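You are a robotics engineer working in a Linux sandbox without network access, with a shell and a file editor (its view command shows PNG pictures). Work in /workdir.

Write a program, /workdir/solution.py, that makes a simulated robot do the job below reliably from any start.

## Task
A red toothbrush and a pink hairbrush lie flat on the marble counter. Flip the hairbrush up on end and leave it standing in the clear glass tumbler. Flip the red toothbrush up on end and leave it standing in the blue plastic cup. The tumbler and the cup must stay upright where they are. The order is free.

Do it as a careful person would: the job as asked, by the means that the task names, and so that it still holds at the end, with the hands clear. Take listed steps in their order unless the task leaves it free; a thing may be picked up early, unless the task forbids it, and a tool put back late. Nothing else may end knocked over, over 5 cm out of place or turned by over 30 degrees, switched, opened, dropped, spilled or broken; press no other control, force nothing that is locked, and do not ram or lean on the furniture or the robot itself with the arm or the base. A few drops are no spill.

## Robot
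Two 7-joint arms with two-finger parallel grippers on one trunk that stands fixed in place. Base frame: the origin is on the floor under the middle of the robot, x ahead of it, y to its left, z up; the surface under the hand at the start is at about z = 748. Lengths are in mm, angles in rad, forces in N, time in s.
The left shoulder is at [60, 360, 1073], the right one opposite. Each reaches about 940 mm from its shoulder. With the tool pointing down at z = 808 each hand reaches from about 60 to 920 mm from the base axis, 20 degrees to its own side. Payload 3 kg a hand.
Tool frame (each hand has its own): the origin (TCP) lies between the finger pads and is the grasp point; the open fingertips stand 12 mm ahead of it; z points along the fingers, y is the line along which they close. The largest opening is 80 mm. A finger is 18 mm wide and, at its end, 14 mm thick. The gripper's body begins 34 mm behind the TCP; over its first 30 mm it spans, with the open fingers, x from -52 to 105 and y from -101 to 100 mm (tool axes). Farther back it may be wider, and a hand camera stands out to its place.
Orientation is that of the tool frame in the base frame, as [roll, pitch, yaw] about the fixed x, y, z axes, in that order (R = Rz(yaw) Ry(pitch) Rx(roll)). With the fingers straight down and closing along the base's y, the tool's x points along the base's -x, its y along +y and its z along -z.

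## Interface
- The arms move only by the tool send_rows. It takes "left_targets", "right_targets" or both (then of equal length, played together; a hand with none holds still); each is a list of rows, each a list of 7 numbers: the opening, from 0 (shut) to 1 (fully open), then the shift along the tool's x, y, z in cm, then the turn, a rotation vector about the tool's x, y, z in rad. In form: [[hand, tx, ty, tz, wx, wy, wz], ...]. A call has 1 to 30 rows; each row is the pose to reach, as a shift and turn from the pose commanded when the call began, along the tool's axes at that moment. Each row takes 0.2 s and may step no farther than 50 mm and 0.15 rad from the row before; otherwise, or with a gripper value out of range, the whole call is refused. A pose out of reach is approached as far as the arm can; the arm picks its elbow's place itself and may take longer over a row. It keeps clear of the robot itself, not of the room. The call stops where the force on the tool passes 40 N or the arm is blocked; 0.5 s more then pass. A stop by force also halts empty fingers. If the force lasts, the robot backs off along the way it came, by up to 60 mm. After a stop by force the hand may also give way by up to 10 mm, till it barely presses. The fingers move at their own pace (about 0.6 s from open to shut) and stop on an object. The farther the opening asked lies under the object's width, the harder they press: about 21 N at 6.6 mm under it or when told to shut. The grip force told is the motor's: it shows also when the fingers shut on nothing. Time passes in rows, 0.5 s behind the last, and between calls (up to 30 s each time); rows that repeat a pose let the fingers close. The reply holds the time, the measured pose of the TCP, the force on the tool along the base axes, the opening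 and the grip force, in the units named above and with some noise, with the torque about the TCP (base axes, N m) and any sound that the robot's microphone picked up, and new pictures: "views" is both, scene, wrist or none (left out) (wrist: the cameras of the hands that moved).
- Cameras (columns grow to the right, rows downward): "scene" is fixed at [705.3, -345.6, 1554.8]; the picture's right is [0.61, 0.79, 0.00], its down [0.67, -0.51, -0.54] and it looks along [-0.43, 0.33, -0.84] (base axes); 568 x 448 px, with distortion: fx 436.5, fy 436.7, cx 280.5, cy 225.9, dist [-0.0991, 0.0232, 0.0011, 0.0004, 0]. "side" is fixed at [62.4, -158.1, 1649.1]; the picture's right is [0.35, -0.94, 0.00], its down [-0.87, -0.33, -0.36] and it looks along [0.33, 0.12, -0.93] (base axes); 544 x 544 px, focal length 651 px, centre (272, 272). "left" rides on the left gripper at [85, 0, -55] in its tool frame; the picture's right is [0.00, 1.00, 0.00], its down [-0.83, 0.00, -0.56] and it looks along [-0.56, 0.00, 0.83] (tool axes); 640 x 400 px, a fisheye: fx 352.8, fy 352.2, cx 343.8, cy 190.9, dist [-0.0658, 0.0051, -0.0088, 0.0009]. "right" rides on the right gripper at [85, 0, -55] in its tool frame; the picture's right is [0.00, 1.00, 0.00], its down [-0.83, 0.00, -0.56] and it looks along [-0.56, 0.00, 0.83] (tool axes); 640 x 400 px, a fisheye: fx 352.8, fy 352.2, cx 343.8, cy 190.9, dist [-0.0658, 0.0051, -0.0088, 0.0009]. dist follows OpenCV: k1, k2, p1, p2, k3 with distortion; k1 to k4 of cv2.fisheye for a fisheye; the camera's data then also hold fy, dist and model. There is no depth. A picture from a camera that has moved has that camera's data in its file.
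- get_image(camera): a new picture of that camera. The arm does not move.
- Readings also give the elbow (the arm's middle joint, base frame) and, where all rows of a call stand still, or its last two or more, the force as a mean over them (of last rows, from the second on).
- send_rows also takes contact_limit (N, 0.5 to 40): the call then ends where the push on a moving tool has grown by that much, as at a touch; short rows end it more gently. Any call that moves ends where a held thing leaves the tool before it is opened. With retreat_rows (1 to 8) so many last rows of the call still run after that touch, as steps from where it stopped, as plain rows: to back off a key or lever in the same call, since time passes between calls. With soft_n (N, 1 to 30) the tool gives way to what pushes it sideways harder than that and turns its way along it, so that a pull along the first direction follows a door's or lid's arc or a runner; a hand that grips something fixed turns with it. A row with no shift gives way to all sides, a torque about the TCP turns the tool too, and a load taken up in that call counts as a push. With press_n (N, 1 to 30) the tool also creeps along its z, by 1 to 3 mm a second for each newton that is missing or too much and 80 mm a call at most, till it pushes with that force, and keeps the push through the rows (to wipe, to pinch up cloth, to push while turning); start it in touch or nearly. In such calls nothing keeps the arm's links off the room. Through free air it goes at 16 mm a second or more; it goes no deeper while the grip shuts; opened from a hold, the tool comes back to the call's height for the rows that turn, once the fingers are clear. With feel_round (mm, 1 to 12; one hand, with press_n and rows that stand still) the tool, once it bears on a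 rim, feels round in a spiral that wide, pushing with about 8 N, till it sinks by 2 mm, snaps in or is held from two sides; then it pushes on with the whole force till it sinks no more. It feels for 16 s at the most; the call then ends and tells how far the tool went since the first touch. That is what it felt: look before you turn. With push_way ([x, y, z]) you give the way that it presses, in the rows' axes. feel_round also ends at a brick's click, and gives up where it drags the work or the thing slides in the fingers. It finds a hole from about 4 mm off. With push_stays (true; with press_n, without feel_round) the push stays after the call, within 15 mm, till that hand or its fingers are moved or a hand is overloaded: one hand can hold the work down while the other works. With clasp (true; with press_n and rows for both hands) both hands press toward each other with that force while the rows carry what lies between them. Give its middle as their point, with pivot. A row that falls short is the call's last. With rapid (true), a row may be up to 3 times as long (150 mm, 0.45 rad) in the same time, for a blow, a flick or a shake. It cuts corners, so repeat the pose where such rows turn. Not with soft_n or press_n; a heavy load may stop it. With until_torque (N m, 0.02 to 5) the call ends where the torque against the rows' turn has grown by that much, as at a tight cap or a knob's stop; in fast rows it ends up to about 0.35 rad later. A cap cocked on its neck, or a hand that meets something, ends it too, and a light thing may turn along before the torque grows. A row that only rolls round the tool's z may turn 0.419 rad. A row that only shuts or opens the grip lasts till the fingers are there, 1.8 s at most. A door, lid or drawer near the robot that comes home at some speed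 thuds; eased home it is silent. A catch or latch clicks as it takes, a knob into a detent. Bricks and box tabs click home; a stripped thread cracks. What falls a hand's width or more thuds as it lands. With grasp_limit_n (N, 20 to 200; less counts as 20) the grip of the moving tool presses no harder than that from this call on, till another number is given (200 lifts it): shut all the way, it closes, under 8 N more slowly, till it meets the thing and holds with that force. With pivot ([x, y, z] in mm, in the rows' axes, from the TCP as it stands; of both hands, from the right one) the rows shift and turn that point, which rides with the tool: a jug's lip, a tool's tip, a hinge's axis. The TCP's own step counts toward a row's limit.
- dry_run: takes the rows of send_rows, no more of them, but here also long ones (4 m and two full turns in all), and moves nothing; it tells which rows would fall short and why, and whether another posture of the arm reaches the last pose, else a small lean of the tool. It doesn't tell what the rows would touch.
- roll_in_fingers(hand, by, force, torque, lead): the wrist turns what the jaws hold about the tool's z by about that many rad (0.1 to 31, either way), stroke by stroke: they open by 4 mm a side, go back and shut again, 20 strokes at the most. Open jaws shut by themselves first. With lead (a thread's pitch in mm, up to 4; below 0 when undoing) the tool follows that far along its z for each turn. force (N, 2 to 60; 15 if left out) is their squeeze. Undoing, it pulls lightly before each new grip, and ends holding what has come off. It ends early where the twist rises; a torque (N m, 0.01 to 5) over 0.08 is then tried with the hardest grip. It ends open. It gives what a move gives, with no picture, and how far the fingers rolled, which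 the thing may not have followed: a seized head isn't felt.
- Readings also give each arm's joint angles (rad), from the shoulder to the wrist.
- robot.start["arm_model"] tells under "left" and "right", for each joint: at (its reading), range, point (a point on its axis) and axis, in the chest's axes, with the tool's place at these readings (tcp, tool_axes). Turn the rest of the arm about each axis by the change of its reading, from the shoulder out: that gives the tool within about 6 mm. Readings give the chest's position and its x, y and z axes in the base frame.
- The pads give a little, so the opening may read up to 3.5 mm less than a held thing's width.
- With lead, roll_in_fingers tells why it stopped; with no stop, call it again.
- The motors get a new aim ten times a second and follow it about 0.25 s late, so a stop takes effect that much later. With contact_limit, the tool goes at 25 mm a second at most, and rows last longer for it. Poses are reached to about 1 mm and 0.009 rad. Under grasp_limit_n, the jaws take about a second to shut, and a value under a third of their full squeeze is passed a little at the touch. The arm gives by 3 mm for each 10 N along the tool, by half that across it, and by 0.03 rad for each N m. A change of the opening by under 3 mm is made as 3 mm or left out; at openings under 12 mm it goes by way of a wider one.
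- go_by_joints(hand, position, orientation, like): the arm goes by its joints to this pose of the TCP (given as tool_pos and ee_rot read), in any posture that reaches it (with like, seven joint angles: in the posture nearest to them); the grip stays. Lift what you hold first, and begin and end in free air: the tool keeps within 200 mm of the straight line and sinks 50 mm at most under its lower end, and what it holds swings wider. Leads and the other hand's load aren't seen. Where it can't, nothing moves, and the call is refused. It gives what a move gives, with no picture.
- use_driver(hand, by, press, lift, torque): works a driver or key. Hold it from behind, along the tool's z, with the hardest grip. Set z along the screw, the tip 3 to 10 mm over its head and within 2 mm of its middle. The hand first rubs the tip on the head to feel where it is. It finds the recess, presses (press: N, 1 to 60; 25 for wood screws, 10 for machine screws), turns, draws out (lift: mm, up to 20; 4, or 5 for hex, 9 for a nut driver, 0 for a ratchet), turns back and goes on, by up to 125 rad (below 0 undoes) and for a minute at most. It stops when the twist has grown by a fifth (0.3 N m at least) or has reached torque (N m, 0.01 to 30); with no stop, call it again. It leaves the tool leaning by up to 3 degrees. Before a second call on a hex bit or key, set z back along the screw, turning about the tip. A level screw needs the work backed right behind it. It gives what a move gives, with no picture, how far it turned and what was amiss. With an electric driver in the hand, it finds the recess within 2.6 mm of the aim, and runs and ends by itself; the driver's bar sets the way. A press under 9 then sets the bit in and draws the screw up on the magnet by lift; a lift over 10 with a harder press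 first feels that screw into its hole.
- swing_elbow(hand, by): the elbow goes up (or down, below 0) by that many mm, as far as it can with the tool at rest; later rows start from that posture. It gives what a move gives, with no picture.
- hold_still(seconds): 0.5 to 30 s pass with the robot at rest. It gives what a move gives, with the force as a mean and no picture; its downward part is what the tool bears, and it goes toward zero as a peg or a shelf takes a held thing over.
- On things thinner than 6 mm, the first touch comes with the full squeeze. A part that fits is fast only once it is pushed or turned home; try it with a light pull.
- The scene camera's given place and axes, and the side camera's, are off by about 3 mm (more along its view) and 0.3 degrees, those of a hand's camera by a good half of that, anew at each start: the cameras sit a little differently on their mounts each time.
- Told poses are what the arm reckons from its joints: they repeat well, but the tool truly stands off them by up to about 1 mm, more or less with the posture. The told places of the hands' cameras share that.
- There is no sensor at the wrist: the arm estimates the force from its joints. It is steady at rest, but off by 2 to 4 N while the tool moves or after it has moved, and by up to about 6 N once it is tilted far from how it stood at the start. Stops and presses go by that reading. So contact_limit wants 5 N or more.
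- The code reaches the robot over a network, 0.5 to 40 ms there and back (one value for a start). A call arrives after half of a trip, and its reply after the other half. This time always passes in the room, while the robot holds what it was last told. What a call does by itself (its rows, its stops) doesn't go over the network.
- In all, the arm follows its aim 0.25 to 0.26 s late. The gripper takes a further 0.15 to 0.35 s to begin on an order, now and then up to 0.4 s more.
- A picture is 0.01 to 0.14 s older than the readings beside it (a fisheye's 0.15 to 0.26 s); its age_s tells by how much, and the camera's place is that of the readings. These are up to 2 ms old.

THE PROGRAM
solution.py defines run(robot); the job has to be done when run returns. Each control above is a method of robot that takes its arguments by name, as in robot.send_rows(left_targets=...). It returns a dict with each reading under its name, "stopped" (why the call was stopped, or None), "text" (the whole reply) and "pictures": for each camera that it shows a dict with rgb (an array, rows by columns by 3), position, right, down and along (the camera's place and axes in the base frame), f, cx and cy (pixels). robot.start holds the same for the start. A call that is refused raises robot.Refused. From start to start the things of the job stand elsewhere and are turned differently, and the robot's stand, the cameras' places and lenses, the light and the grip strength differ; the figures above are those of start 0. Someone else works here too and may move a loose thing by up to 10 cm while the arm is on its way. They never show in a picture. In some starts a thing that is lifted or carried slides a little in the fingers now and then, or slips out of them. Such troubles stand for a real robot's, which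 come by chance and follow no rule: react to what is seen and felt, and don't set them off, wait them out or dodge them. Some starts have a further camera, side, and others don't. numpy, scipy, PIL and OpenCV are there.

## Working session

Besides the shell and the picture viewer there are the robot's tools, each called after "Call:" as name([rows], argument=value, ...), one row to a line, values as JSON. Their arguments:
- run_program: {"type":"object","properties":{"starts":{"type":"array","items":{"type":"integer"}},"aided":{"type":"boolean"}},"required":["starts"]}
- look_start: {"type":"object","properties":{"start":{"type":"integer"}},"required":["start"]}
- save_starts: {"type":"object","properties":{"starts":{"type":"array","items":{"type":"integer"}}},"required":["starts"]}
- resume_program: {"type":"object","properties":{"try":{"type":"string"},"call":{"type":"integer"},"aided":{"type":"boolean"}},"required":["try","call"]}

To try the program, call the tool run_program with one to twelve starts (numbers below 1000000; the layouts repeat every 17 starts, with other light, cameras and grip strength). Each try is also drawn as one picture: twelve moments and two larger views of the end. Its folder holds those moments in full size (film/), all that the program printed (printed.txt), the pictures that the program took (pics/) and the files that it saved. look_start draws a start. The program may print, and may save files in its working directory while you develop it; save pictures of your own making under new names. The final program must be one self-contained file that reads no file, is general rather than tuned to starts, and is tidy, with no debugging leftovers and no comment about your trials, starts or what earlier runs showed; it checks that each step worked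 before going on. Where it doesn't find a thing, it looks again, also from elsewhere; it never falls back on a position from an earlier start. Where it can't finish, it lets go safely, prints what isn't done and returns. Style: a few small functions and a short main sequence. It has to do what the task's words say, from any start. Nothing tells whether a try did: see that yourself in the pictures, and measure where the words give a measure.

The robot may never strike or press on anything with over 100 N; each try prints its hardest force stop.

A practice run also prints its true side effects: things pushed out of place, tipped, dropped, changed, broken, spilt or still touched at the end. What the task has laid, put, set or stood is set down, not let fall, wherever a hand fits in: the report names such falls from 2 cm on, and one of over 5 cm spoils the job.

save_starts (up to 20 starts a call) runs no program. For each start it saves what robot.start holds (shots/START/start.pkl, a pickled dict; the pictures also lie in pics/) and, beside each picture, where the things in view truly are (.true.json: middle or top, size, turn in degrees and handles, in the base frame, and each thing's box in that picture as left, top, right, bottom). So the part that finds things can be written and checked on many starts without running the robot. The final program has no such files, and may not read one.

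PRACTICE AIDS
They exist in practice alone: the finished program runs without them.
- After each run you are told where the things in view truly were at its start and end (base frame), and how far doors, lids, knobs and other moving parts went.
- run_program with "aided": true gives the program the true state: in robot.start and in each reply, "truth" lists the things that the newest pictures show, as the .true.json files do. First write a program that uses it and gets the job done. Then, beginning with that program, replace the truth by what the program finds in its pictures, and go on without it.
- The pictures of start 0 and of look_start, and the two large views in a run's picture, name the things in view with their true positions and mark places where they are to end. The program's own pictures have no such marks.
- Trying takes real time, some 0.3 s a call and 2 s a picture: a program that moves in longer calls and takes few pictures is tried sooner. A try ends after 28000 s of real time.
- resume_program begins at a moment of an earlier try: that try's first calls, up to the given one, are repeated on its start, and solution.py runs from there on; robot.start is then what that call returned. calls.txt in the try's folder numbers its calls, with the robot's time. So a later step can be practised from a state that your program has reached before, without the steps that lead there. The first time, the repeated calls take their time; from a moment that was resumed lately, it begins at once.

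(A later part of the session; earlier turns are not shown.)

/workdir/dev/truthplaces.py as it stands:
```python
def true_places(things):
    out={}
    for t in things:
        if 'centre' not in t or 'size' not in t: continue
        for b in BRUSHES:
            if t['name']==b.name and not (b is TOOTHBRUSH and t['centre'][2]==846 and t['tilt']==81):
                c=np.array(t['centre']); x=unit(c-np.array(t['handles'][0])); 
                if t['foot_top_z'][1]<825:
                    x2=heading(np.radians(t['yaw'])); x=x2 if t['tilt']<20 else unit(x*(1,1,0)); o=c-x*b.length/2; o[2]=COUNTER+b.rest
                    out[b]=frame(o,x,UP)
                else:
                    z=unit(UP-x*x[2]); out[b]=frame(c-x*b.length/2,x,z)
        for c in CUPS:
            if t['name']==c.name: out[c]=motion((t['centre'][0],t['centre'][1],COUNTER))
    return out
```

```bash
cd /workdir && cat build.sh && wc -l parts/*.py && cat parts/a_head.py parts/b_robot.py
```

```text
#!/bin/bash
cd /workdir; cat parts/*.py > solution.py
[ "$1" = dev ] && { echo; echo; cat dev/truthplaces.py dev/tail.py; } >> solution.py
python -m py_compile solution.py && wc -l solution.py
  226 parts/a_head.py
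  179 parts/b_robot.py
  258 parts/c_sight.py
  228 parts/d_plan.py
  241 parts/e_job.py
 1132 total
"""Stand the toothbrush in the plastic cup and the hairbrush in the tumbler.

Lengths are in mm, angles in rad, poses are 4x4 matrices in the base frame. A brush's own frame
has its origin at the end of the handle, x toward the head and z toward the bristles.
"""
from dataclasses import dataclass
from functools import cached_property
from itertools import product

import cv2
import numpy as np
from scipy.spatial.distance import cdist
from scipy.spatial.transform import Rotation

COUNTER = 748.0
UP = np.array([0.0, 0.0, 1.0])
OTHER = {"left": "right", "right": "left"}
FULL_OPENING = 80.0
MIN_GAP = 5.0


@dataclass(frozen=True, eq=False)
class Cup:
    name: str
    rim: float          # outer radius at the top
    foot: float         # outer radius at the bottom
    height: float
    floor: float        # height of the inside of the bottom
    colour: str
    clear: bool         # only the rim shows

    @cached_property
    def skin(self):
        """Small spheres that make up what shows of the cup, by colour."""
        if self.clear:
            return {self.colour: ring(self.rim - 1.5, self.height - 1, 2.3)}
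        wall = [ring(np.interp(z, (0, self.height), (self.foot, self.rim)) - 3.5, z, 3.8)
                for z in np.linspace(3.5, self.height - 3.5, 19)]
        return {self.colour: np.vstack(wall + [ring(radius, 0, 5) for radius in (4, 11, 18)])}


@dataclass(frozen=True, eq=False)
class Brush:
    name: str
    cup: Cup
    outline: tuple      # rows of x, half width, half thickness
    bristles: tuple     # spheres (x, y, z, radius) that cover them
    tuft: tuple         # spheres that make up what shows of them
    colours: tuple      # of the handle's grip, and of the bristles and whatever else is left
    coloured: tuple     # the stretch of x that has the first colour
    rest: float         # height of the axis when it lies flat
    holds: tuple        # where to hold it for standing it up
    handles: tuple      # where else it can be held to shift it
    tilts: tuple        # leans of the hand toward the head, in degrees
    opening: float
    tip_gap: float      # between the fingertips and the counter
    clearance: float    # height over the grasp at which the fingers are still above it
    heel: float         # how far off the cup's middle the handle's end is set
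    lean: float         # lean from upright at which it is let go, in degrees
    repose: float       # lean at which it rests on the rim, in degrees

    @property
    def length(self):
        return self.outline[-1][0]

    def half_size(self, x):
        stations, widths, heights = np.transpose(self.outline)
        return np.interp(x, stations, widths), np.interp(x, stations, heights)

    @cached_property
    def skin(self):
        """Small spheres that make up the brush, by colour."""
        first, second = [], list(self.tuft)
        for x in np.arange(3, self.length - 2, 2.5):
            width, height = self.half_size(x)
            radius = min(height, x, self.length - x)
            spare = max(width - radius, 0)
            part = first if self.coloured[0] <= x <= self.coloured[1] else second
            part += [(x, y, 0, radius) for y in np.linspace(-spare, spare, int(spare / 4) + 2)]
        return dict(zip(self.colours, (np.array(first), np.array(second, float))))

    @cached_property
    def balls(self):
        """A few spheres (x, y, z, radius) that cover the brush."""
        rows = list(self.bristles)
        for x in np.linspace(8, self.length - 8, 13):
            width, height = self.half_size(x)
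            rows += [(x, y, 0, height + 2) for y in {-max(width - height - 2, 0), max(width - height - 2, 0)}]
        return np.array(rows, float)


TUMBLER = Cup("tumbler", rim=39.5, foot=35.0, height=92.0, floor=12.0, colour="line", clear=True)
BEAKER = Cup("plastic cup", rim=36.5, foot=28.0, height=100.0, floor=4.0, colour="blue", clear=False)
TOOTHBRUSH = Brush(
    "toothbrush", BEAKER,
    outline=((0, 4, 4), (8, 6.5, 5.5), (55, 7.5, 6), (96, 5.5, 5), (150, 3.8, 3.5), (162, 6, 3), (190, 5, 3)),
    bristles=((168, 0, 7, 8), (182, 0, 7, 8)),
    tuft=tuple((x, 0, 7, 5.5) for x in range(164, 184, 3)),
    colours=("red", "white"), coloured=(25, 96),
    rest=5.0, holds=(138, 128, 146), handles=(85, 55, 25, 174, 10), tilts=(10, 0, 20, 30),
    opening=34.0, tip_gap=1.0, clearance=25.0, heel=14.0, lean=22.0, repose=29.0)
HAIRBRUSH = Brush(
    "hairbrush", TUMBLER,
    outline=((0, 4, 4), (4, 10, 7), (12, 13.5, 9), (50, 14.5, 9), (98, 12, 8), (122, 27, 8), (168, 34, 8),
             (210, 30, 8), (226, 19, 8), (234, 4, 6)),
    bristles=tuple((x, y, 18, 17) for x in (155, 182, 209) for y in (-11, 11)),
    tuft=tuple((177 + x, y, 8, 12) for y, reach in ((-15, 20), (-8, 31), (0, 33), (8, 31), (15, 20))
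               for x in np.linspace(-reach, reach, 9)),
    colours=("pink", "black"), coloured=(0, 234),
    rest=9.0, holds=(168, 150, 136), handles=(85, 55, 25), tilts=(0, 8, -8, 16),
    opening=80.0, tip_gap=3.0, clearance=45.0, heel=15.0, lean=25.0, repose=35.0)
BRUSHES, CUPS = (TOOTHBRUSH, HAIRBRUSH), (BEAKER, TUMBLER)

# The cloth lies against the wall on the right. These are measured from its near right corner.
CLOTH = "cloth"
CLOTH_SIZE = 285.0
FRONT_EDGE = -262.0
BASIN_MIDDLE, BASIN_RADII = np.array([200.0, 922.0]), np.array([175.0, 208.0])


class Setback(Exception):
    """A step did not work; the job goes on with a new look."""


# ---------------------------------------------------------------- geometry

def unit(v):
    return v / np.maximum(np.linalg.norm(v, axis=-1, keepdims=True), 1e-9)


def heading(angle):
    return np.stack([np.cos(angle), np.sin(angle), np.zeros_like(angle)], -1)


def ring(radius, height, thickness):
    """Overlapping spheres on a level circle."""
    angles = np.linspace(0, 2 * np.pi, int(5 * radius / thickness) + 1, endpoint=False)
    return np.c_[radius * heading(angles) + height * UP, np.full(len(angles), thickness)]


def frame(origin, x, z):
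    """Poses from an origin and two square unit axes; all three may be arrays of them."""
    origin, x, z = np.broadcast_arrays(origin, x, z)
    pose = np.zeros(origin.shape[:-1] + (4, 4))
    pose[..., :3, :] = np.stack([x, np.cross(z, x), z, origin], -1)
    pose[..., 3, 3] = 1
    return pose


def motion(shift=(0, 0, 0), turn=(0, 0, 0)):
    """Poses from a shift and a rotation vector, or from arrays of them."""
    axes = Rotation.from_rotvec(turn).as_matrix()
    return frame(np.asarray(shift, float), axes[..., 0], axes[..., 2])


def raised(pose, height):
    return motion(height * UP) @ pose


def carried(poses, points):
    """The points (m, 3) as each of the poses places them."""
    return points @ np.swapaxes(poses[..., :3, :3], -1, -2) + poses[..., None, :3, 3]


def placed(poses, balls):
    """The spheres (m, 4) as each of the poses places them."""
    centres = carried(poses, balls[:, :3])
    return np.concatenate([centres, np.broadcast_to(balls[:, 3:], centres.shape[:-1] + (1,))], -1)


def step_between(a, b):
    """Shift and rotation vector that lead from pose a to pose b, in a's axes."""
    change = np.linalg.inv(a) @ b
    return change[..., :3, 3], Rotation.from_matrix(change[..., :3, :3]).as_rotvec()


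def blend(a, b, share):
    shift, turn = step_between(a, b)
    return a @ motion(shift * share, turn * share)


def ball_gap(balls, others):
    """Least gap from each set of spheres (n, m, 4) to the other spheres (k, 4)."""
    flat = balls.reshape(-1, 4)
    gaps = (cdist(flat[:, :3], others[:, :3]) - others[:, 3]).min(1) - flat[:, 3]
    return gaps.reshape(balls.shape[:-1]).min(-1)




def standing_pose(brush, cup_pose, toward, lean, heel, height):
    """The brush in or over its cup, leaning toward a heading with its back first."""
    out = heading(np.asarray(toward, float))
    origin = cup_pose[:3, 3] - heel * out + (brush.cup.floor + height) * UP
    return frame(origin, np.sin(lean) * out + np.cos(lean) * UP, np.sin(lean) * UP - np.cos(lean) * out)


def ends(thing, poses):
    """Both ends of a brush, or twice the middle of a cup's foot."""
    return carried(poses, np.array([[0, 0, 0], [getattr(thing, "length", 0), 0, 0]]))


def apart(thing, a, b):
    """How far the thing's ends lie apart in two poses."""
    return np.linalg.norm(ends(thing, a) - ends(thing, b), axis=-1).max(-1)


def inland(places, points):
    """How far points lie from the counter's front edge and the basin; below zero they are over a drop."""
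    if CLOTH not in places:
        return np.zeros(points.shape[:-1])
    spots = points[..., :2] - places[CLOTH][:2, 3]
    basin = (np.linalg.norm((spots - BASIN_MIDDLE) / BASIN_RADII, axis=-1) - 1) * BASIN_RADII.min()
    return np.minimum(spots[..., 0] - FRONT_EDGE, basin)


def upright(pose):
    return pose[2, 0] > 0.55


def stands(places, brush):
    """Whether the brush stands on the bottom of its cup."""
    if brush not in places or brush.cup not in places:
        return False
    x, y, z = places[brush][:3, 3] - places[brush.cup][:3, 3]
    return upright(places[brush]) and np.hypot(x, y) < brush.cup.rim and z < brush.cup.floor + 25
# ---------------------------------------------------------------- the robot

CAMERA = frame(np.array([85.0, 0, -55]), np.array([0.0, 1, 0]), unit(np.array([-0.56, 0, 0.83])))
MAST = np.array([(-120, 0, z, 45) for z in range(780, 1700, 70)], float)
NOTHING = np.zeros((0, 4))
HAND_BODY = 49
PARKED = np.array([0.0, -0.75, 0.0, 2.35, 0.0, 1.65, 0.0])
SEEDS = np.array([(swing, 0.1, 0.4 - swing, 2.2, roll, 1.4, turn)
                  for swing, roll, turn in product((-0.5, 0.3, 1.0), (-1.4, 0.0, 1.4), (-2.2, 0.6))])


def hand_balls(opening):
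    """Spheres that cover the gripper, in the tool frame."""
    rows = [(x, y, -43, 9) for x in (-10, 10) for y in np.linspace(-93, 93, 13)]
    rows += [(0, y, z, 21) for y in np.linspace(-81, 81, 7) for z in (-62, -86)]
    rows += [(-41, y, z, 15) for y in (-6, 6) for z in (-53, -68)]
    rows += [(89, 0, -65, 22), (62, 0, -79, 10), (40, 0, -87, 10), (0, 0, -105, 38), (0, 0, -140, 52)]
    for side in (-1, 1):
        rows += [(0, side * y, -112, 18) for y in (55, 85)]
        rows += [(0, side * (opening / 2 + y), z, r) for y, z, r in ((7, 3, 10), (14, -11, 10), (19, -26, 12))]
    return np.array(rows, float)


class Arm:
    """Kinematics and shape of one arm, and the grasps it has tried; postures come in arrays (n, 7)."""

    def __init__(self, model, chest):
        self.tried = []
        self.at = np.array(model["at"])
        self.low, self.high = np.transpose(model["range"])
        self.points = np.array(model["point"]) + chest
        self.axes = unit(np.array(model["axis"]))
        x, _, z = unit(np.array(model["tool_axes"]))
        self.tool = frame(np.array(model["tcp"]) + chest, unit(x - z * (x @ z)), z)
        _, shoulder, upper, elbow, wrist, _, flange = self.points
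        housing = flange + z * ((wrist - flange) @ z)
        back = self.axes[4] * np.sign(self.axes[4] @ (elbow - wrist))
        inward = -np.sign(shoulder[1]) * self.axes[5]
        self.column = np.array([(*shoulder[:2], z, r) for z, r in ((790, 105), (880, 75), (970, 75), (1073, 100))])
        self.shape = [(link, np.array([(*centre, radius) for centre, radius in balls])) for link, balls in (
            (2, [(shoulder + (upper - shoulder) * share, 75) for share in (0.35, 0.65)]),
            (3, [(upper, 70), (elbow + 50 * self.axes[3], 68), (elbow - 50 * self.axes[3], 68)]),
            (5, [(wrist + back * far, 70) for far in (384, 300, 220)]
             + [(wrist + back * far + inward * aside, radius)
                for far, aside, radius in ((150, 60, 52), (80, 80, 50), (0, 75, 66))]),
            (6, [(wrist, 66), (housing, 62), (housing - 35 * z, 56), (housing + 35 * z, 56)]))]

    def links(self, postures):
        """How far each link, the base first, is moved from where the model has it."""
        moves = [np.tile(np.eye(4), (len(postures), 1, 1))]
        for angle, axis, point in zip((postures - self.at).T, self.axes, self.points):
            turn = motion(turn=np.outer(angle, axis))
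            turn[:, :3, 3] = point - turn[:, :3, :3] @ point
            moves.append(moves[-1] @ turn)
        return np.stack(moves, 1)

    def tool_poses(self, postures):
        return self.links(postures)[:, 7] @ self.tool

    def balls(self, postures, hand):
        """Spheres that cover the moving links, and last the hand's, in each posture."""
        links = self.links(postures)
        parts = [placed(links[:, link], balls) for link, balls in self.shape]
        return np.concatenate(parts + [placed(links[:, 7] @ self.tool, hand)], 1)

    def solve(self, poses, postures, rounds):
        """The postures for these tool poses that least joint motion leads to, and which got there."""
        for _ in range(rounds):
            links = self.links(postures)
            tools, turns = links[:, 7] @ self.tool, links[:, :7, :3, :3]
            axes = np.einsum("njab,jb->nja", turns, self.axes)
            points = np.einsum("njab,jb->nja", turns, self.points) + links[:, :7, :3, 3]
            jacobian = np.concatenate([np.cross(axes, tools[:, None, :3, 3] - points) / 300, axes], 2)
            twist = Rotation.from_matrix(poses[..., :3, :3] @ np.swapaxes(tools[:, :3, :3], 1, 2)).as_rotvec()
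            error = np.c_[(poses[..., :3, 3] - tools[:, :3, 3]) / 300, twist]
            square = np.swapaxes(jacobian, 1, 2) @ jacobian + 1e-3 * np.eye(6)
            step = (jacobian @ np.linalg.solve(square, error[..., None]))[..., 0]
            step /= np.maximum(1, np.abs(step).max(1, keepdims=True) / 0.5)
            postures = np.clip(postures + step, self.low + 0.04, self.high - 0.04)
        return postures, np.linalg.norm(error, axis=1) < 0.005


class Room:
    """What a moving arm has to keep clear of.

    A wall bounds the counter on the right, and bottles stand along its back. It counts as free only as
    far as the things and the cloth lie on it.
    """

    def __init__(self, places, without=(), extra=NOTHING):
        spots = np.vstack([(735, -525, 0)] + [
            pose[:3, 3] + (CLOTH_SIZE - 15, 0, 0) if thing == CLOTH else ends(thing, pose) + (50, -15, 0)
            for thing, pose in places.items()])
        self.far_limit, self.right_limit = spots[:, 0].max(), spots[:, 1].min()
        here = {thing: pose for thing, pose in places.items() if thing not in without}
        self.cups = [(cup, here[cup][:2, 3]) for cup in CUPS if cup in here]
        self.balls = np.vstack([MAST, extra] + [placed(here[b], b.balls) for b in BRUSHES if b in here])

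    def gap(self, balls):
        """Least gap between each set of spheres (n, m, 4) and the room."""
        x, y, z, radius = np.moveaxis(balls, -1, 0)
        gaps = [z - COUNTER + 12, y - self.right_limit, self.far_limit - x]
        for cup, middle in self.cups:
            out, over = np.hypot(x - middle[0], y - middle[1]) - cup.rim, z - COUNTER - cup.height
            gaps.append(np.hypot(np.maximum(out, 0), np.maximum(over, 0)) + np.minimum(np.maximum(out, over), 0))
        return np.minimum((np.min(gaps, 0) - radius).min(-1), ball_gap(balls, self.balls))

    def arm_gap(self, arm, postures, hand):
        """Least gap of the arm, in each posture, to the room and to its own column."""
        balls = arm.balls(postures, hand)
        return np.minimum(self.gap(balls), ball_gap(balls[:, 8:], arm.column) - 10)


class Rig:
    """The robot with its latest readings."""

    def __init__(self, robot):
        self.robot, self.now = robot, robot.start
        chest = np.array(robot.start["chest position"])
        self.arms = {hand: Arm(robot.start["arm_model"][hand], chest) for hand in OTHER}
        self.opening = {hand: FULL_OPENING for hand in OTHER}

    def pose(self, hand):
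        axes = Rotation.from_euler("xyz", self.now[hand + "_ee_rot"]).as_matrix()
        return frame(np.array(self.now[hand + "_tool_pos"]), axes[:, 0], axes[:, 2])

    def posture(self, hand):
        return np.array(self.now[hand + "_joint angles"])

    def width(self, hand):
        return self.now[hand + "_width"]

    def holds(self, hand):
        return self.opening[hand] == 0 and self.width(hand) > 2.5

    def body(self, hand, postures=None, pad=0.0):
        """Spheres (k, 4) that cover an arm as it stands, or in all of the given postures."""
        arm = self.arms[hand]
        postures = self.posture(hand) if postures is None else postures
        moving = arm.balls(np.atleast_2d(postures), hand_balls(self.width(hand))).reshape(-1, 4)
        return np.vstack([arm.column, moving]) + (0, 0, 0, pad)

    def send(self, hand, rows, **options):
        share = self.opening[hand] / FULL_OPENING
        self.now = self.robot.send_rows(**{hand + "_targets": [[share, *map(float, row)] for row in rows]}, **options)
        return not self.now["stopped"]

    def grip(self, hand, opening):
        self.opening[hand] = opening
        self.send(hand, np.zeros((5, 6)))

    def slide(self, hand, pose, step=25.0, **options):
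        """Move the tool straight to a pose; tell whether it got there unhindered."""
        shift, turn = step_between(self.pose(hand), pose)
        count = int(np.clip(np.ceil(max(np.linalg.norm(shift) / step, np.linalg.norm(turn) / 0.08)), 1, 29))
        shares = np.r_[np.arange(1, count + 1) / count, 1]
        free = self.send(hand, np.outer(shares, np.r_[shift / 10, turn]), **options)
        shift, turn = step_between(self.pose(hand), pose)
        return free and np.linalg.norm(shift) < 5 and np.linalg.norm(turn) < 0.05

    def swing(self, hand, route, stride=1.3):
        """Move the arm by its joints through the postures of a route, in shorter moves where refused."""
        for goal in route:
            start = self.posture(hand)
            count = int(np.ceil((np.abs(goal - start).max() - 0.03) / stride))
            postures = np.linspace(start, goal, count + 1)
            for posture, pose in list(zip(postures, self.arms[hand].tool_poses(postures)))[1:]:
                try:
                    self.now = self.robot.go_by_joints(
                        hand=hand, position=pose[:3, 3].tolist(), like=posture.tolist(),
                        orientation=Rotation.from_matrix(pose[:3, :3]).as_euler("xyz").tolist())
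                except self.robot.Refused as refusal:
                    if stride < 0.2:
                        raise Setback(f"the {hand} arm was refused its way: {refusal}")
                    self.swing(hand, [posture], stride / 3)
                if self.now["stopped"]:
                    raise Setback(f"the {hand} arm was stopped: {self.now['stopped']}")
                if self.opening[hand] == 0 and not self.holds(hand):
                    raise Setback("the brush slipped out of the fingers")
```

```bash
cd /workdir && cat parts/c_sight.py
```

```text
# ---------------------------------------------------------------- seeing

GOOD_MATCH = {TUMBLER: 0.4, BEAKER: 0.7, TOOTHBRUSH: 0.6, HAIRBRUSH: 0.65}


def ramp(value, low, high):
    return np.clip((value - low) / (high - low), 0, 1)


def colour_maps(rgb):
    """How much each pixel looks like each colour of the things, judged against the beige counter."""
    logs = np.log(cv2.GaussianBlur(rgb.astype(np.float32), (0, 0), 0.8) + 5)
    red, blue, light = logs[..., 0] - logs[..., 1], logs[..., 2] - logs[..., 1], logs[..., 1]
    beige = (np.abs(red - 0.13) < 0.15) & (np.abs(blue + 0.33) < 0.17) & (light > 3.4)
    red, blue, light = (part - (np.median(part[beige]) if beige.any() else usual)
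                        for part, usual in ((red, 0.13), (blue, -0.33), (light, 4.4)))
    groove = cv2.morphologyEx(light, cv2.MORPH_BLACKHAT, np.ones((7, 7)))
    least = np.minimum.reduce
    maps = {"red": least([ramp(red, 0.12, 0.42), ramp(red - blue, -0.05, 0.2)]),
            "pink": least([ramp(red, 0.07, 0.25), ramp(blue, 0.05, 0.23), ramp(red - blue, 0.4, 0.2)]),
            "blue": least([ramp(blue - red, 0.25, 0.55), ramp(red + blue, 0.08, 0.2), ramp(light, -0.1, -0.4)]),
            "white": least([ramp(blue, 0.03, 0.13), ramp(blue, 0.45, 0.33), ramp(red, 0.12, 0.04)]),
            "black": least([ramp(light, -0.6, -1.1), ramp(blue, 0.0, 0.1), ramp(blue, 0.5, 0.4)]),
            "cloth": least([ramp(blue - red, 0.6, 0.9), ramp(red + blue, 0.2, 0.1), ramp(light, -1.0, -0.6)]),
            "line": cv2.GaussianBlur(cv2.dilate(ramp(groove, 0.07, 0.22), np.ones((3, 3))), (0, 0), 1)}
    return {name: share.astype(np.float32) for name, share in maps.items()}


class View:
    """One picture, with the parts of the robot that may hide things in it."""

    def __init__(self, picture, screens):
        self.picture, self.screens, self.origin = picture, screens, picture["position"]
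        self.axes = np.array([picture[axis] for axis in ("right", "down", "along")])
        self.colours = colour_maps(picture["rgb"])

    def pixels(self, points):
        """Columns and rows of the points, and which of them lie in the picture."""
        picture = self.picture
        x, y, z = np.moveaxis(((points - self.origin) @ self.axes.T).astype(np.float32), -1, 0)
        k = [float(value) for value in picture.get("dist", np.zeros(5))]
        if picture.get("model") == "fisheye":
            off_axis = np.hypot(x, y) + 1e-6
            angle = np.arctan2(off_axis, z)
            square = angle * angle
            scale = angle / off_axis * (1 + square * (k[0] + square * (k[1] + square * (k[2] + square * k[3]))))
            u, v, ahead = x * scale, y * scale, angle < 1.1
        else:
            x, y = x / np.maximum(z, 1), y / np.maximum(z, 1)
            square = np.minimum(x * x + y * y, 2)
            scale = 1 + square * (k[0] + square * (k[1] + square * k[4])) + 2 * (k[2] * y + k[3] * x)
            u, v, ahead = x * scale + k[3] * square, y * scale + k[2] * square, square < 1.2
        u, v = u * picture["f"] + picture["cx"], v * picture.get("fy", picture["f"]) + picture["cy"]
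        rows, columns, _ = picture["rgb"].shape
        return u, v, ahead & (u > 1) & (v > 1) & (u < columns - 2) & (v < rows - 2)

    def sample(self, colours, points):
        """The share of each colour at the points (n, m, 3)."""
        u, v, _ = self.pixels(points)
        return np.array([cv2.remap(self.colours[colour], u.astype(np.float32), v.astype(np.float32),
                                   cv2.INTER_LINEAR, borderMode=cv2.BORDER_REPLICATE) for colour in colours])

    def shows(self, points, screens=NOTHING, reach=np.inf):
        """Which of the points (m, 3) are in the picture and not hidden."""
        reach = np.minimum(reach, np.linalg.norm(points - self.origin, axis=1))
        return self.pixels(points)[2] & (first_hit(self.origin, points, np.vstack([self.screens, screens])) > reach)

    def weight(self, points):
        """Near views count for more."""
        return 1 / (1 + ((points - self.origin) ** 2).sum(-1) / 300 ** 2)


def first_hit(origin, points, balls):
    """How far from the origin the ray through each point first meets one of the spheres."""
    centres = (balls[:, :3] - origin).astype(np.float32)
    along = unit(points - origin).astype(np.float32) @ centres.T
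    chord = along ** 2 - ((centres ** 2).sum(1) - balls[:, 3] ** 2).astype(np.float32)
    depth = along - np.sqrt(np.maximum(chord, 0))
    return np.where((chord > 0) & (depth > 0), depth, np.inf).min(1, initial=np.inf)


def pattern(thing, pose, origin, count=700):
    """What a thing looks like from a point.

    Returns probe points on and around it in its own frame, how far off its surface is met on the way to
    each, and for each of its colours a weight that is positive where it should show and negative elsewhere.
    """
    skin = np.vstack(list(thing.skin.values()))
    random = np.random.default_rng(0)
    balls = random.choice(skin, count)
    origin = carried(np.linalg.inv(pose), origin[None])[0]
    aside = unit(np.cross(balls[:, :3] - origin, random.normal(size=(count, 3))))
    probes = balls[:, :3] + aside * random.uniform(0, balls[:, 3:] + 11)
    depths = np.array([first_hit(origin, probes, part) for part in thing.skin.values()])
    inside = np.isfinite(depths) & (depths == depths.min(0))
    outside = ~inside & (np.isinf(depths.min(0)) | (np.arange(len(depths)) == 0)[:, None])
    weights = inside / (inside.sum(1, keepdims=True) + 5) - outside / (outside.sum(1, keepdims=True) + 5)
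    return probes, depths.min(0), weights * np.array([1.0, 0.6])[:len(weights), None]


class Likeness:
    """Rates how well poses near a given one agree with the views; 1 is a perfect match."""

    def __init__(self, views, thing, pose, screens):
        self.colours, self.parts, self.seen, total = list(thing.skin), [], 0.0, 1e-6
        for view in views:
            probes, depths, weights = pattern(thing, pose, view.origin)
            points = carried(pose, probes)
            shown = view.shows(points, screens, depths)
            share = np.maximum(weights[:, shown], 0).sum() / np.maximum(weights, 0).sum()
            if share > 0.1:
                weights = weights[:, shown] * view.weight(points.mean(0))
                self.parts.append((view, probes[shown], weights))
                self.seen, total = max(self.seen, share), total + np.maximum(weights, 0).sum()
        self.total = total

    def __call__(self, poses):
        return sum((np.einsum("cnm,cm->n", view.sample(self.colours, carried(poses, probes)), weights)
                    for view, probes, weights in self.parts), np.zeros(len(poses))) / self.total


@dataclass
class Sighting:
    pose: np.ndarray
    match: float        # agreement with the pictures, up to 1
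    seen: float         # the largest share of the thing that one view shows
    evidence: float     # grows with the match and with how much is seen from how near

    @property
    def sure(self):
        return self.match > 0.3 and self.seen > 0.3 and self.evidence > 0.04


def fit(views, thing, pose, spread, screens=NOTHING, pivot=None):
    """Refine a pose, by shifts and turns of about the given spread in the axes of the pivot."""
    if pivot is None:
        pivot = pose @ motion((getattr(thing, "length", 0) / 2, 0, 0))
    random, local = np.random.default_rng(0), np.linalg.inv(pivot) @ pose
    mean, scatter = np.zeros(6), np.eye(6)
    for turn in range(15):
        if turn % 5 == 0:
            likeness = Likeness(views, thing, pose, screens)
            if not likeness.parts:
                break
        steps = random.multivariate_normal(mean, scatter, 60) * (np.array(spread) > 0)
        steps[0] = mean
        poses = pivot @ motion(*np.hsplit(steps * spread, 2)) @ local
        best = steps[np.argsort(0.004 * (steps ** 2).sum(1) - likeness(poses))[:10]]
        scatter = 0.35 * scatter + 0.065 * (best - mean).T @ (best - mean)
        mean = best.mean(0)
        pose = pivot @ motion(*np.hsplit(mean * spread, 2)) @ local
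    match = likeness(pose[None])[0]
    return Sighting(pose, match, likeness.seen, (match - 0.25) * likeness.total)


GRID = 3.0
PLAN_VIEW = np.stack(np.meshgrid(np.arange(150, 1050, GRID), np.arange(-720, 800, GRID), 0, indexing="ij"), -1)[:, :, 0]


def plan_maps(views, colours, height):
    """The colours on a level plane over the counter, as all views together show them."""
    points = PLAN_VIEW + (COUNTER + height) * UP
    coarse = points[2::5, 2::5]
    sums, total = 0, 0.02
    for view in views:
        shown = view.shows(coarse.reshape(-1, 3)).reshape(coarse.shape[:2]) * view.weight(coarse)
        weight = cv2.resize(cv2.erode(shown, np.ones((2, 2))), points.shape[1::-1])
        sums, total = sums + weight * view.sample(colours, points), total + weight
    return (sums / total).astype(np.float32)


def resting_guesses(views, thing, count=4):
    """The likeliest poses of a thing that rests on the counter, from a search of the whole of it."""
    is_brush = thing in BRUSHES
    rest = motion((-thing.length / 2, 0, thing.rest)) if is_brush else np.eye(4)
    probes, _, weights = pattern(thing, rest, 3000 * UP, 3000)
    maps = plan_maps(views, list(thing.skin), thing.rest + 3 if is_brush else thing.height)
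    turns = motion(turn=np.outer(np.arange(0, 2 * np.pi, np.pi / 24) if is_brush else [0], UP)) @ rest
    scores = np.zeros((len(turns), *maps.shape[1:]), np.float32)
    for score, cells in zip(scores, np.rint(carried(turns, probes)[..., :2] / GRID).astype(int)):
        reach = np.abs(cells).max()
        for colour, weight in zip(maps, weights):
            kernel = np.zeros((2 * reach + 1,) * 2, np.float32)
            np.add.at(kernel, tuple((cells + reach).T), weight)
            score += cv2.filter2D(colour, -1, kernel, borderType=cv2.BORDER_CONSTANT)
    best, guesses = scores.max(0), []
    for _ in range(count):
        cell = np.unravel_index(best.argmax(), best.shape)
        guesses.append(motion(PLAN_VIEW[cell] + COUNTER * UP) @ turns[scores[:, cell[0], cell[1]].argmax()])
        best[np.linalg.norm(PLAN_VIEW - PLAN_VIEW[cell], axis=-1) < 40] = -1
    return guesses


def standing_guesses(views, brush, cup_pose, screens, count=3):
    """The likeliest poses of a brush that leans in its cup."""
    poses = standing_pose(brush, cup_pose, np.arange(0, 2 * np.pi, np.pi / 10), np.radians(brush.repose),
                          brush.heel + 5, 2)
    scores = [Likeness(views, brush, pose, screens)(pose[None])[0] for pose in poses]
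    return list(poses[np.argsort(scores)[-count:]])


def screens_of(places, thing):
    """Spheres that cover the other things that may hide this one."""
    solid = {BEAKER: BEAKER.skin["blue"], TOOTHBRUSH: TOOTHBRUSH.balls, HAIRBRUSH: HAIRBRUSH.balls}
    return np.vstack([NOTHING] + [placed(places[other], balls) for other, balls in solid.items()
                                  if other in places and other is not thing])


def settle(views, thing, guess, screens):
    """Refine a guess in those ways in which the thing can move where it rests."""
    if thing in CUPS:
        return fit(views, thing, guess, (6, 6, 0, 0, 0, 0), screens)
    return fit(views, thing, guess, (4, 5, 5, 0.4, 0.08, 0.1) if upright(guess) else (7, 6, 0, 0, 0, 0.08), screens)


def locate(views, places, thing):
    """Find a thing, first where it last was and then anywhere; note its place and tell whether it was found."""
    screens, sightings = screens_of(places, thing), []
    if thing in places:
        sightings.append(settle(views, thing, places[thing], screens))
        shows = sightings[0].match > 0.43 * GOOD_MATCH[thing]
        if thing in CUPS and shows and apart(thing, sightings[0].pose, places[thing]) < 7:
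            return True
    if not any(sighting.sure and sighting.match > GOOD_MATCH[thing] for sighting in sightings):
        guesses = resting_guesses(views, thing)
        if thing in BRUSHES and thing.cup in places:
            guesses += standing_guesses(views, thing, places[thing.cup], screens)
        sightings += [settle(views, thing, guess, screens) for guess in guesses]
    best = max(sightings, key=lambda sighting: sighting.evidence)
    if thing in BRUSHES and not upright(best.pose):
        reverse = best.pose @ motion((sum(thing.coloured), 0, 0), np.pi * UP)
        best = max(best, settle(views, thing, reverse, screens), key=lambda sighting: sighting.evidence)
    if best.sure:
        places[thing] = best.pose
    return best.sure


def find_held(views, brush, tool, hold, screens):
    """A held brush's pose; it may have slid or swivelled between the finger pads."""
    sightings = []
    for swivel in (0, 0.25, -0.25, 0.5, -0.5, 0.8, -0.8):
        guess = tool @ motion(turn=(0, swivel, 0)) @ hold
        sightings.append(fit(views, brush, guess, (5, 0.7, 2.5, 0.06, 0.08, 0.015), screens, tool))
        if sightings[0].match > GOOD_MATCH[brush]:
            break
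    return max(sightings, key=lambda sighting: sighting.evidence)


def locate_cloth(views, places):
    """Note the cloth's near right corner, if the cloth shows."""
    mask = (plan_maps(views, ["cloth"], 2)[0] > 0.5).astype(np.uint8)
    count, _, boxes, _ = cv2.connectedComponentsWithStats(cv2.morphologyEx(mask, cv2.MORPH_OPEN, np.ones((5, 5))))
    if count > 1:
        column, row, _, _, area = max(boxes[1:], key=lambda box: box[4])
        if area * GRID ** 2 > 150 ** 2:
            places[CLOTH] = motion(PLAN_VIEW[row, column] + COUNTER * UP)
```

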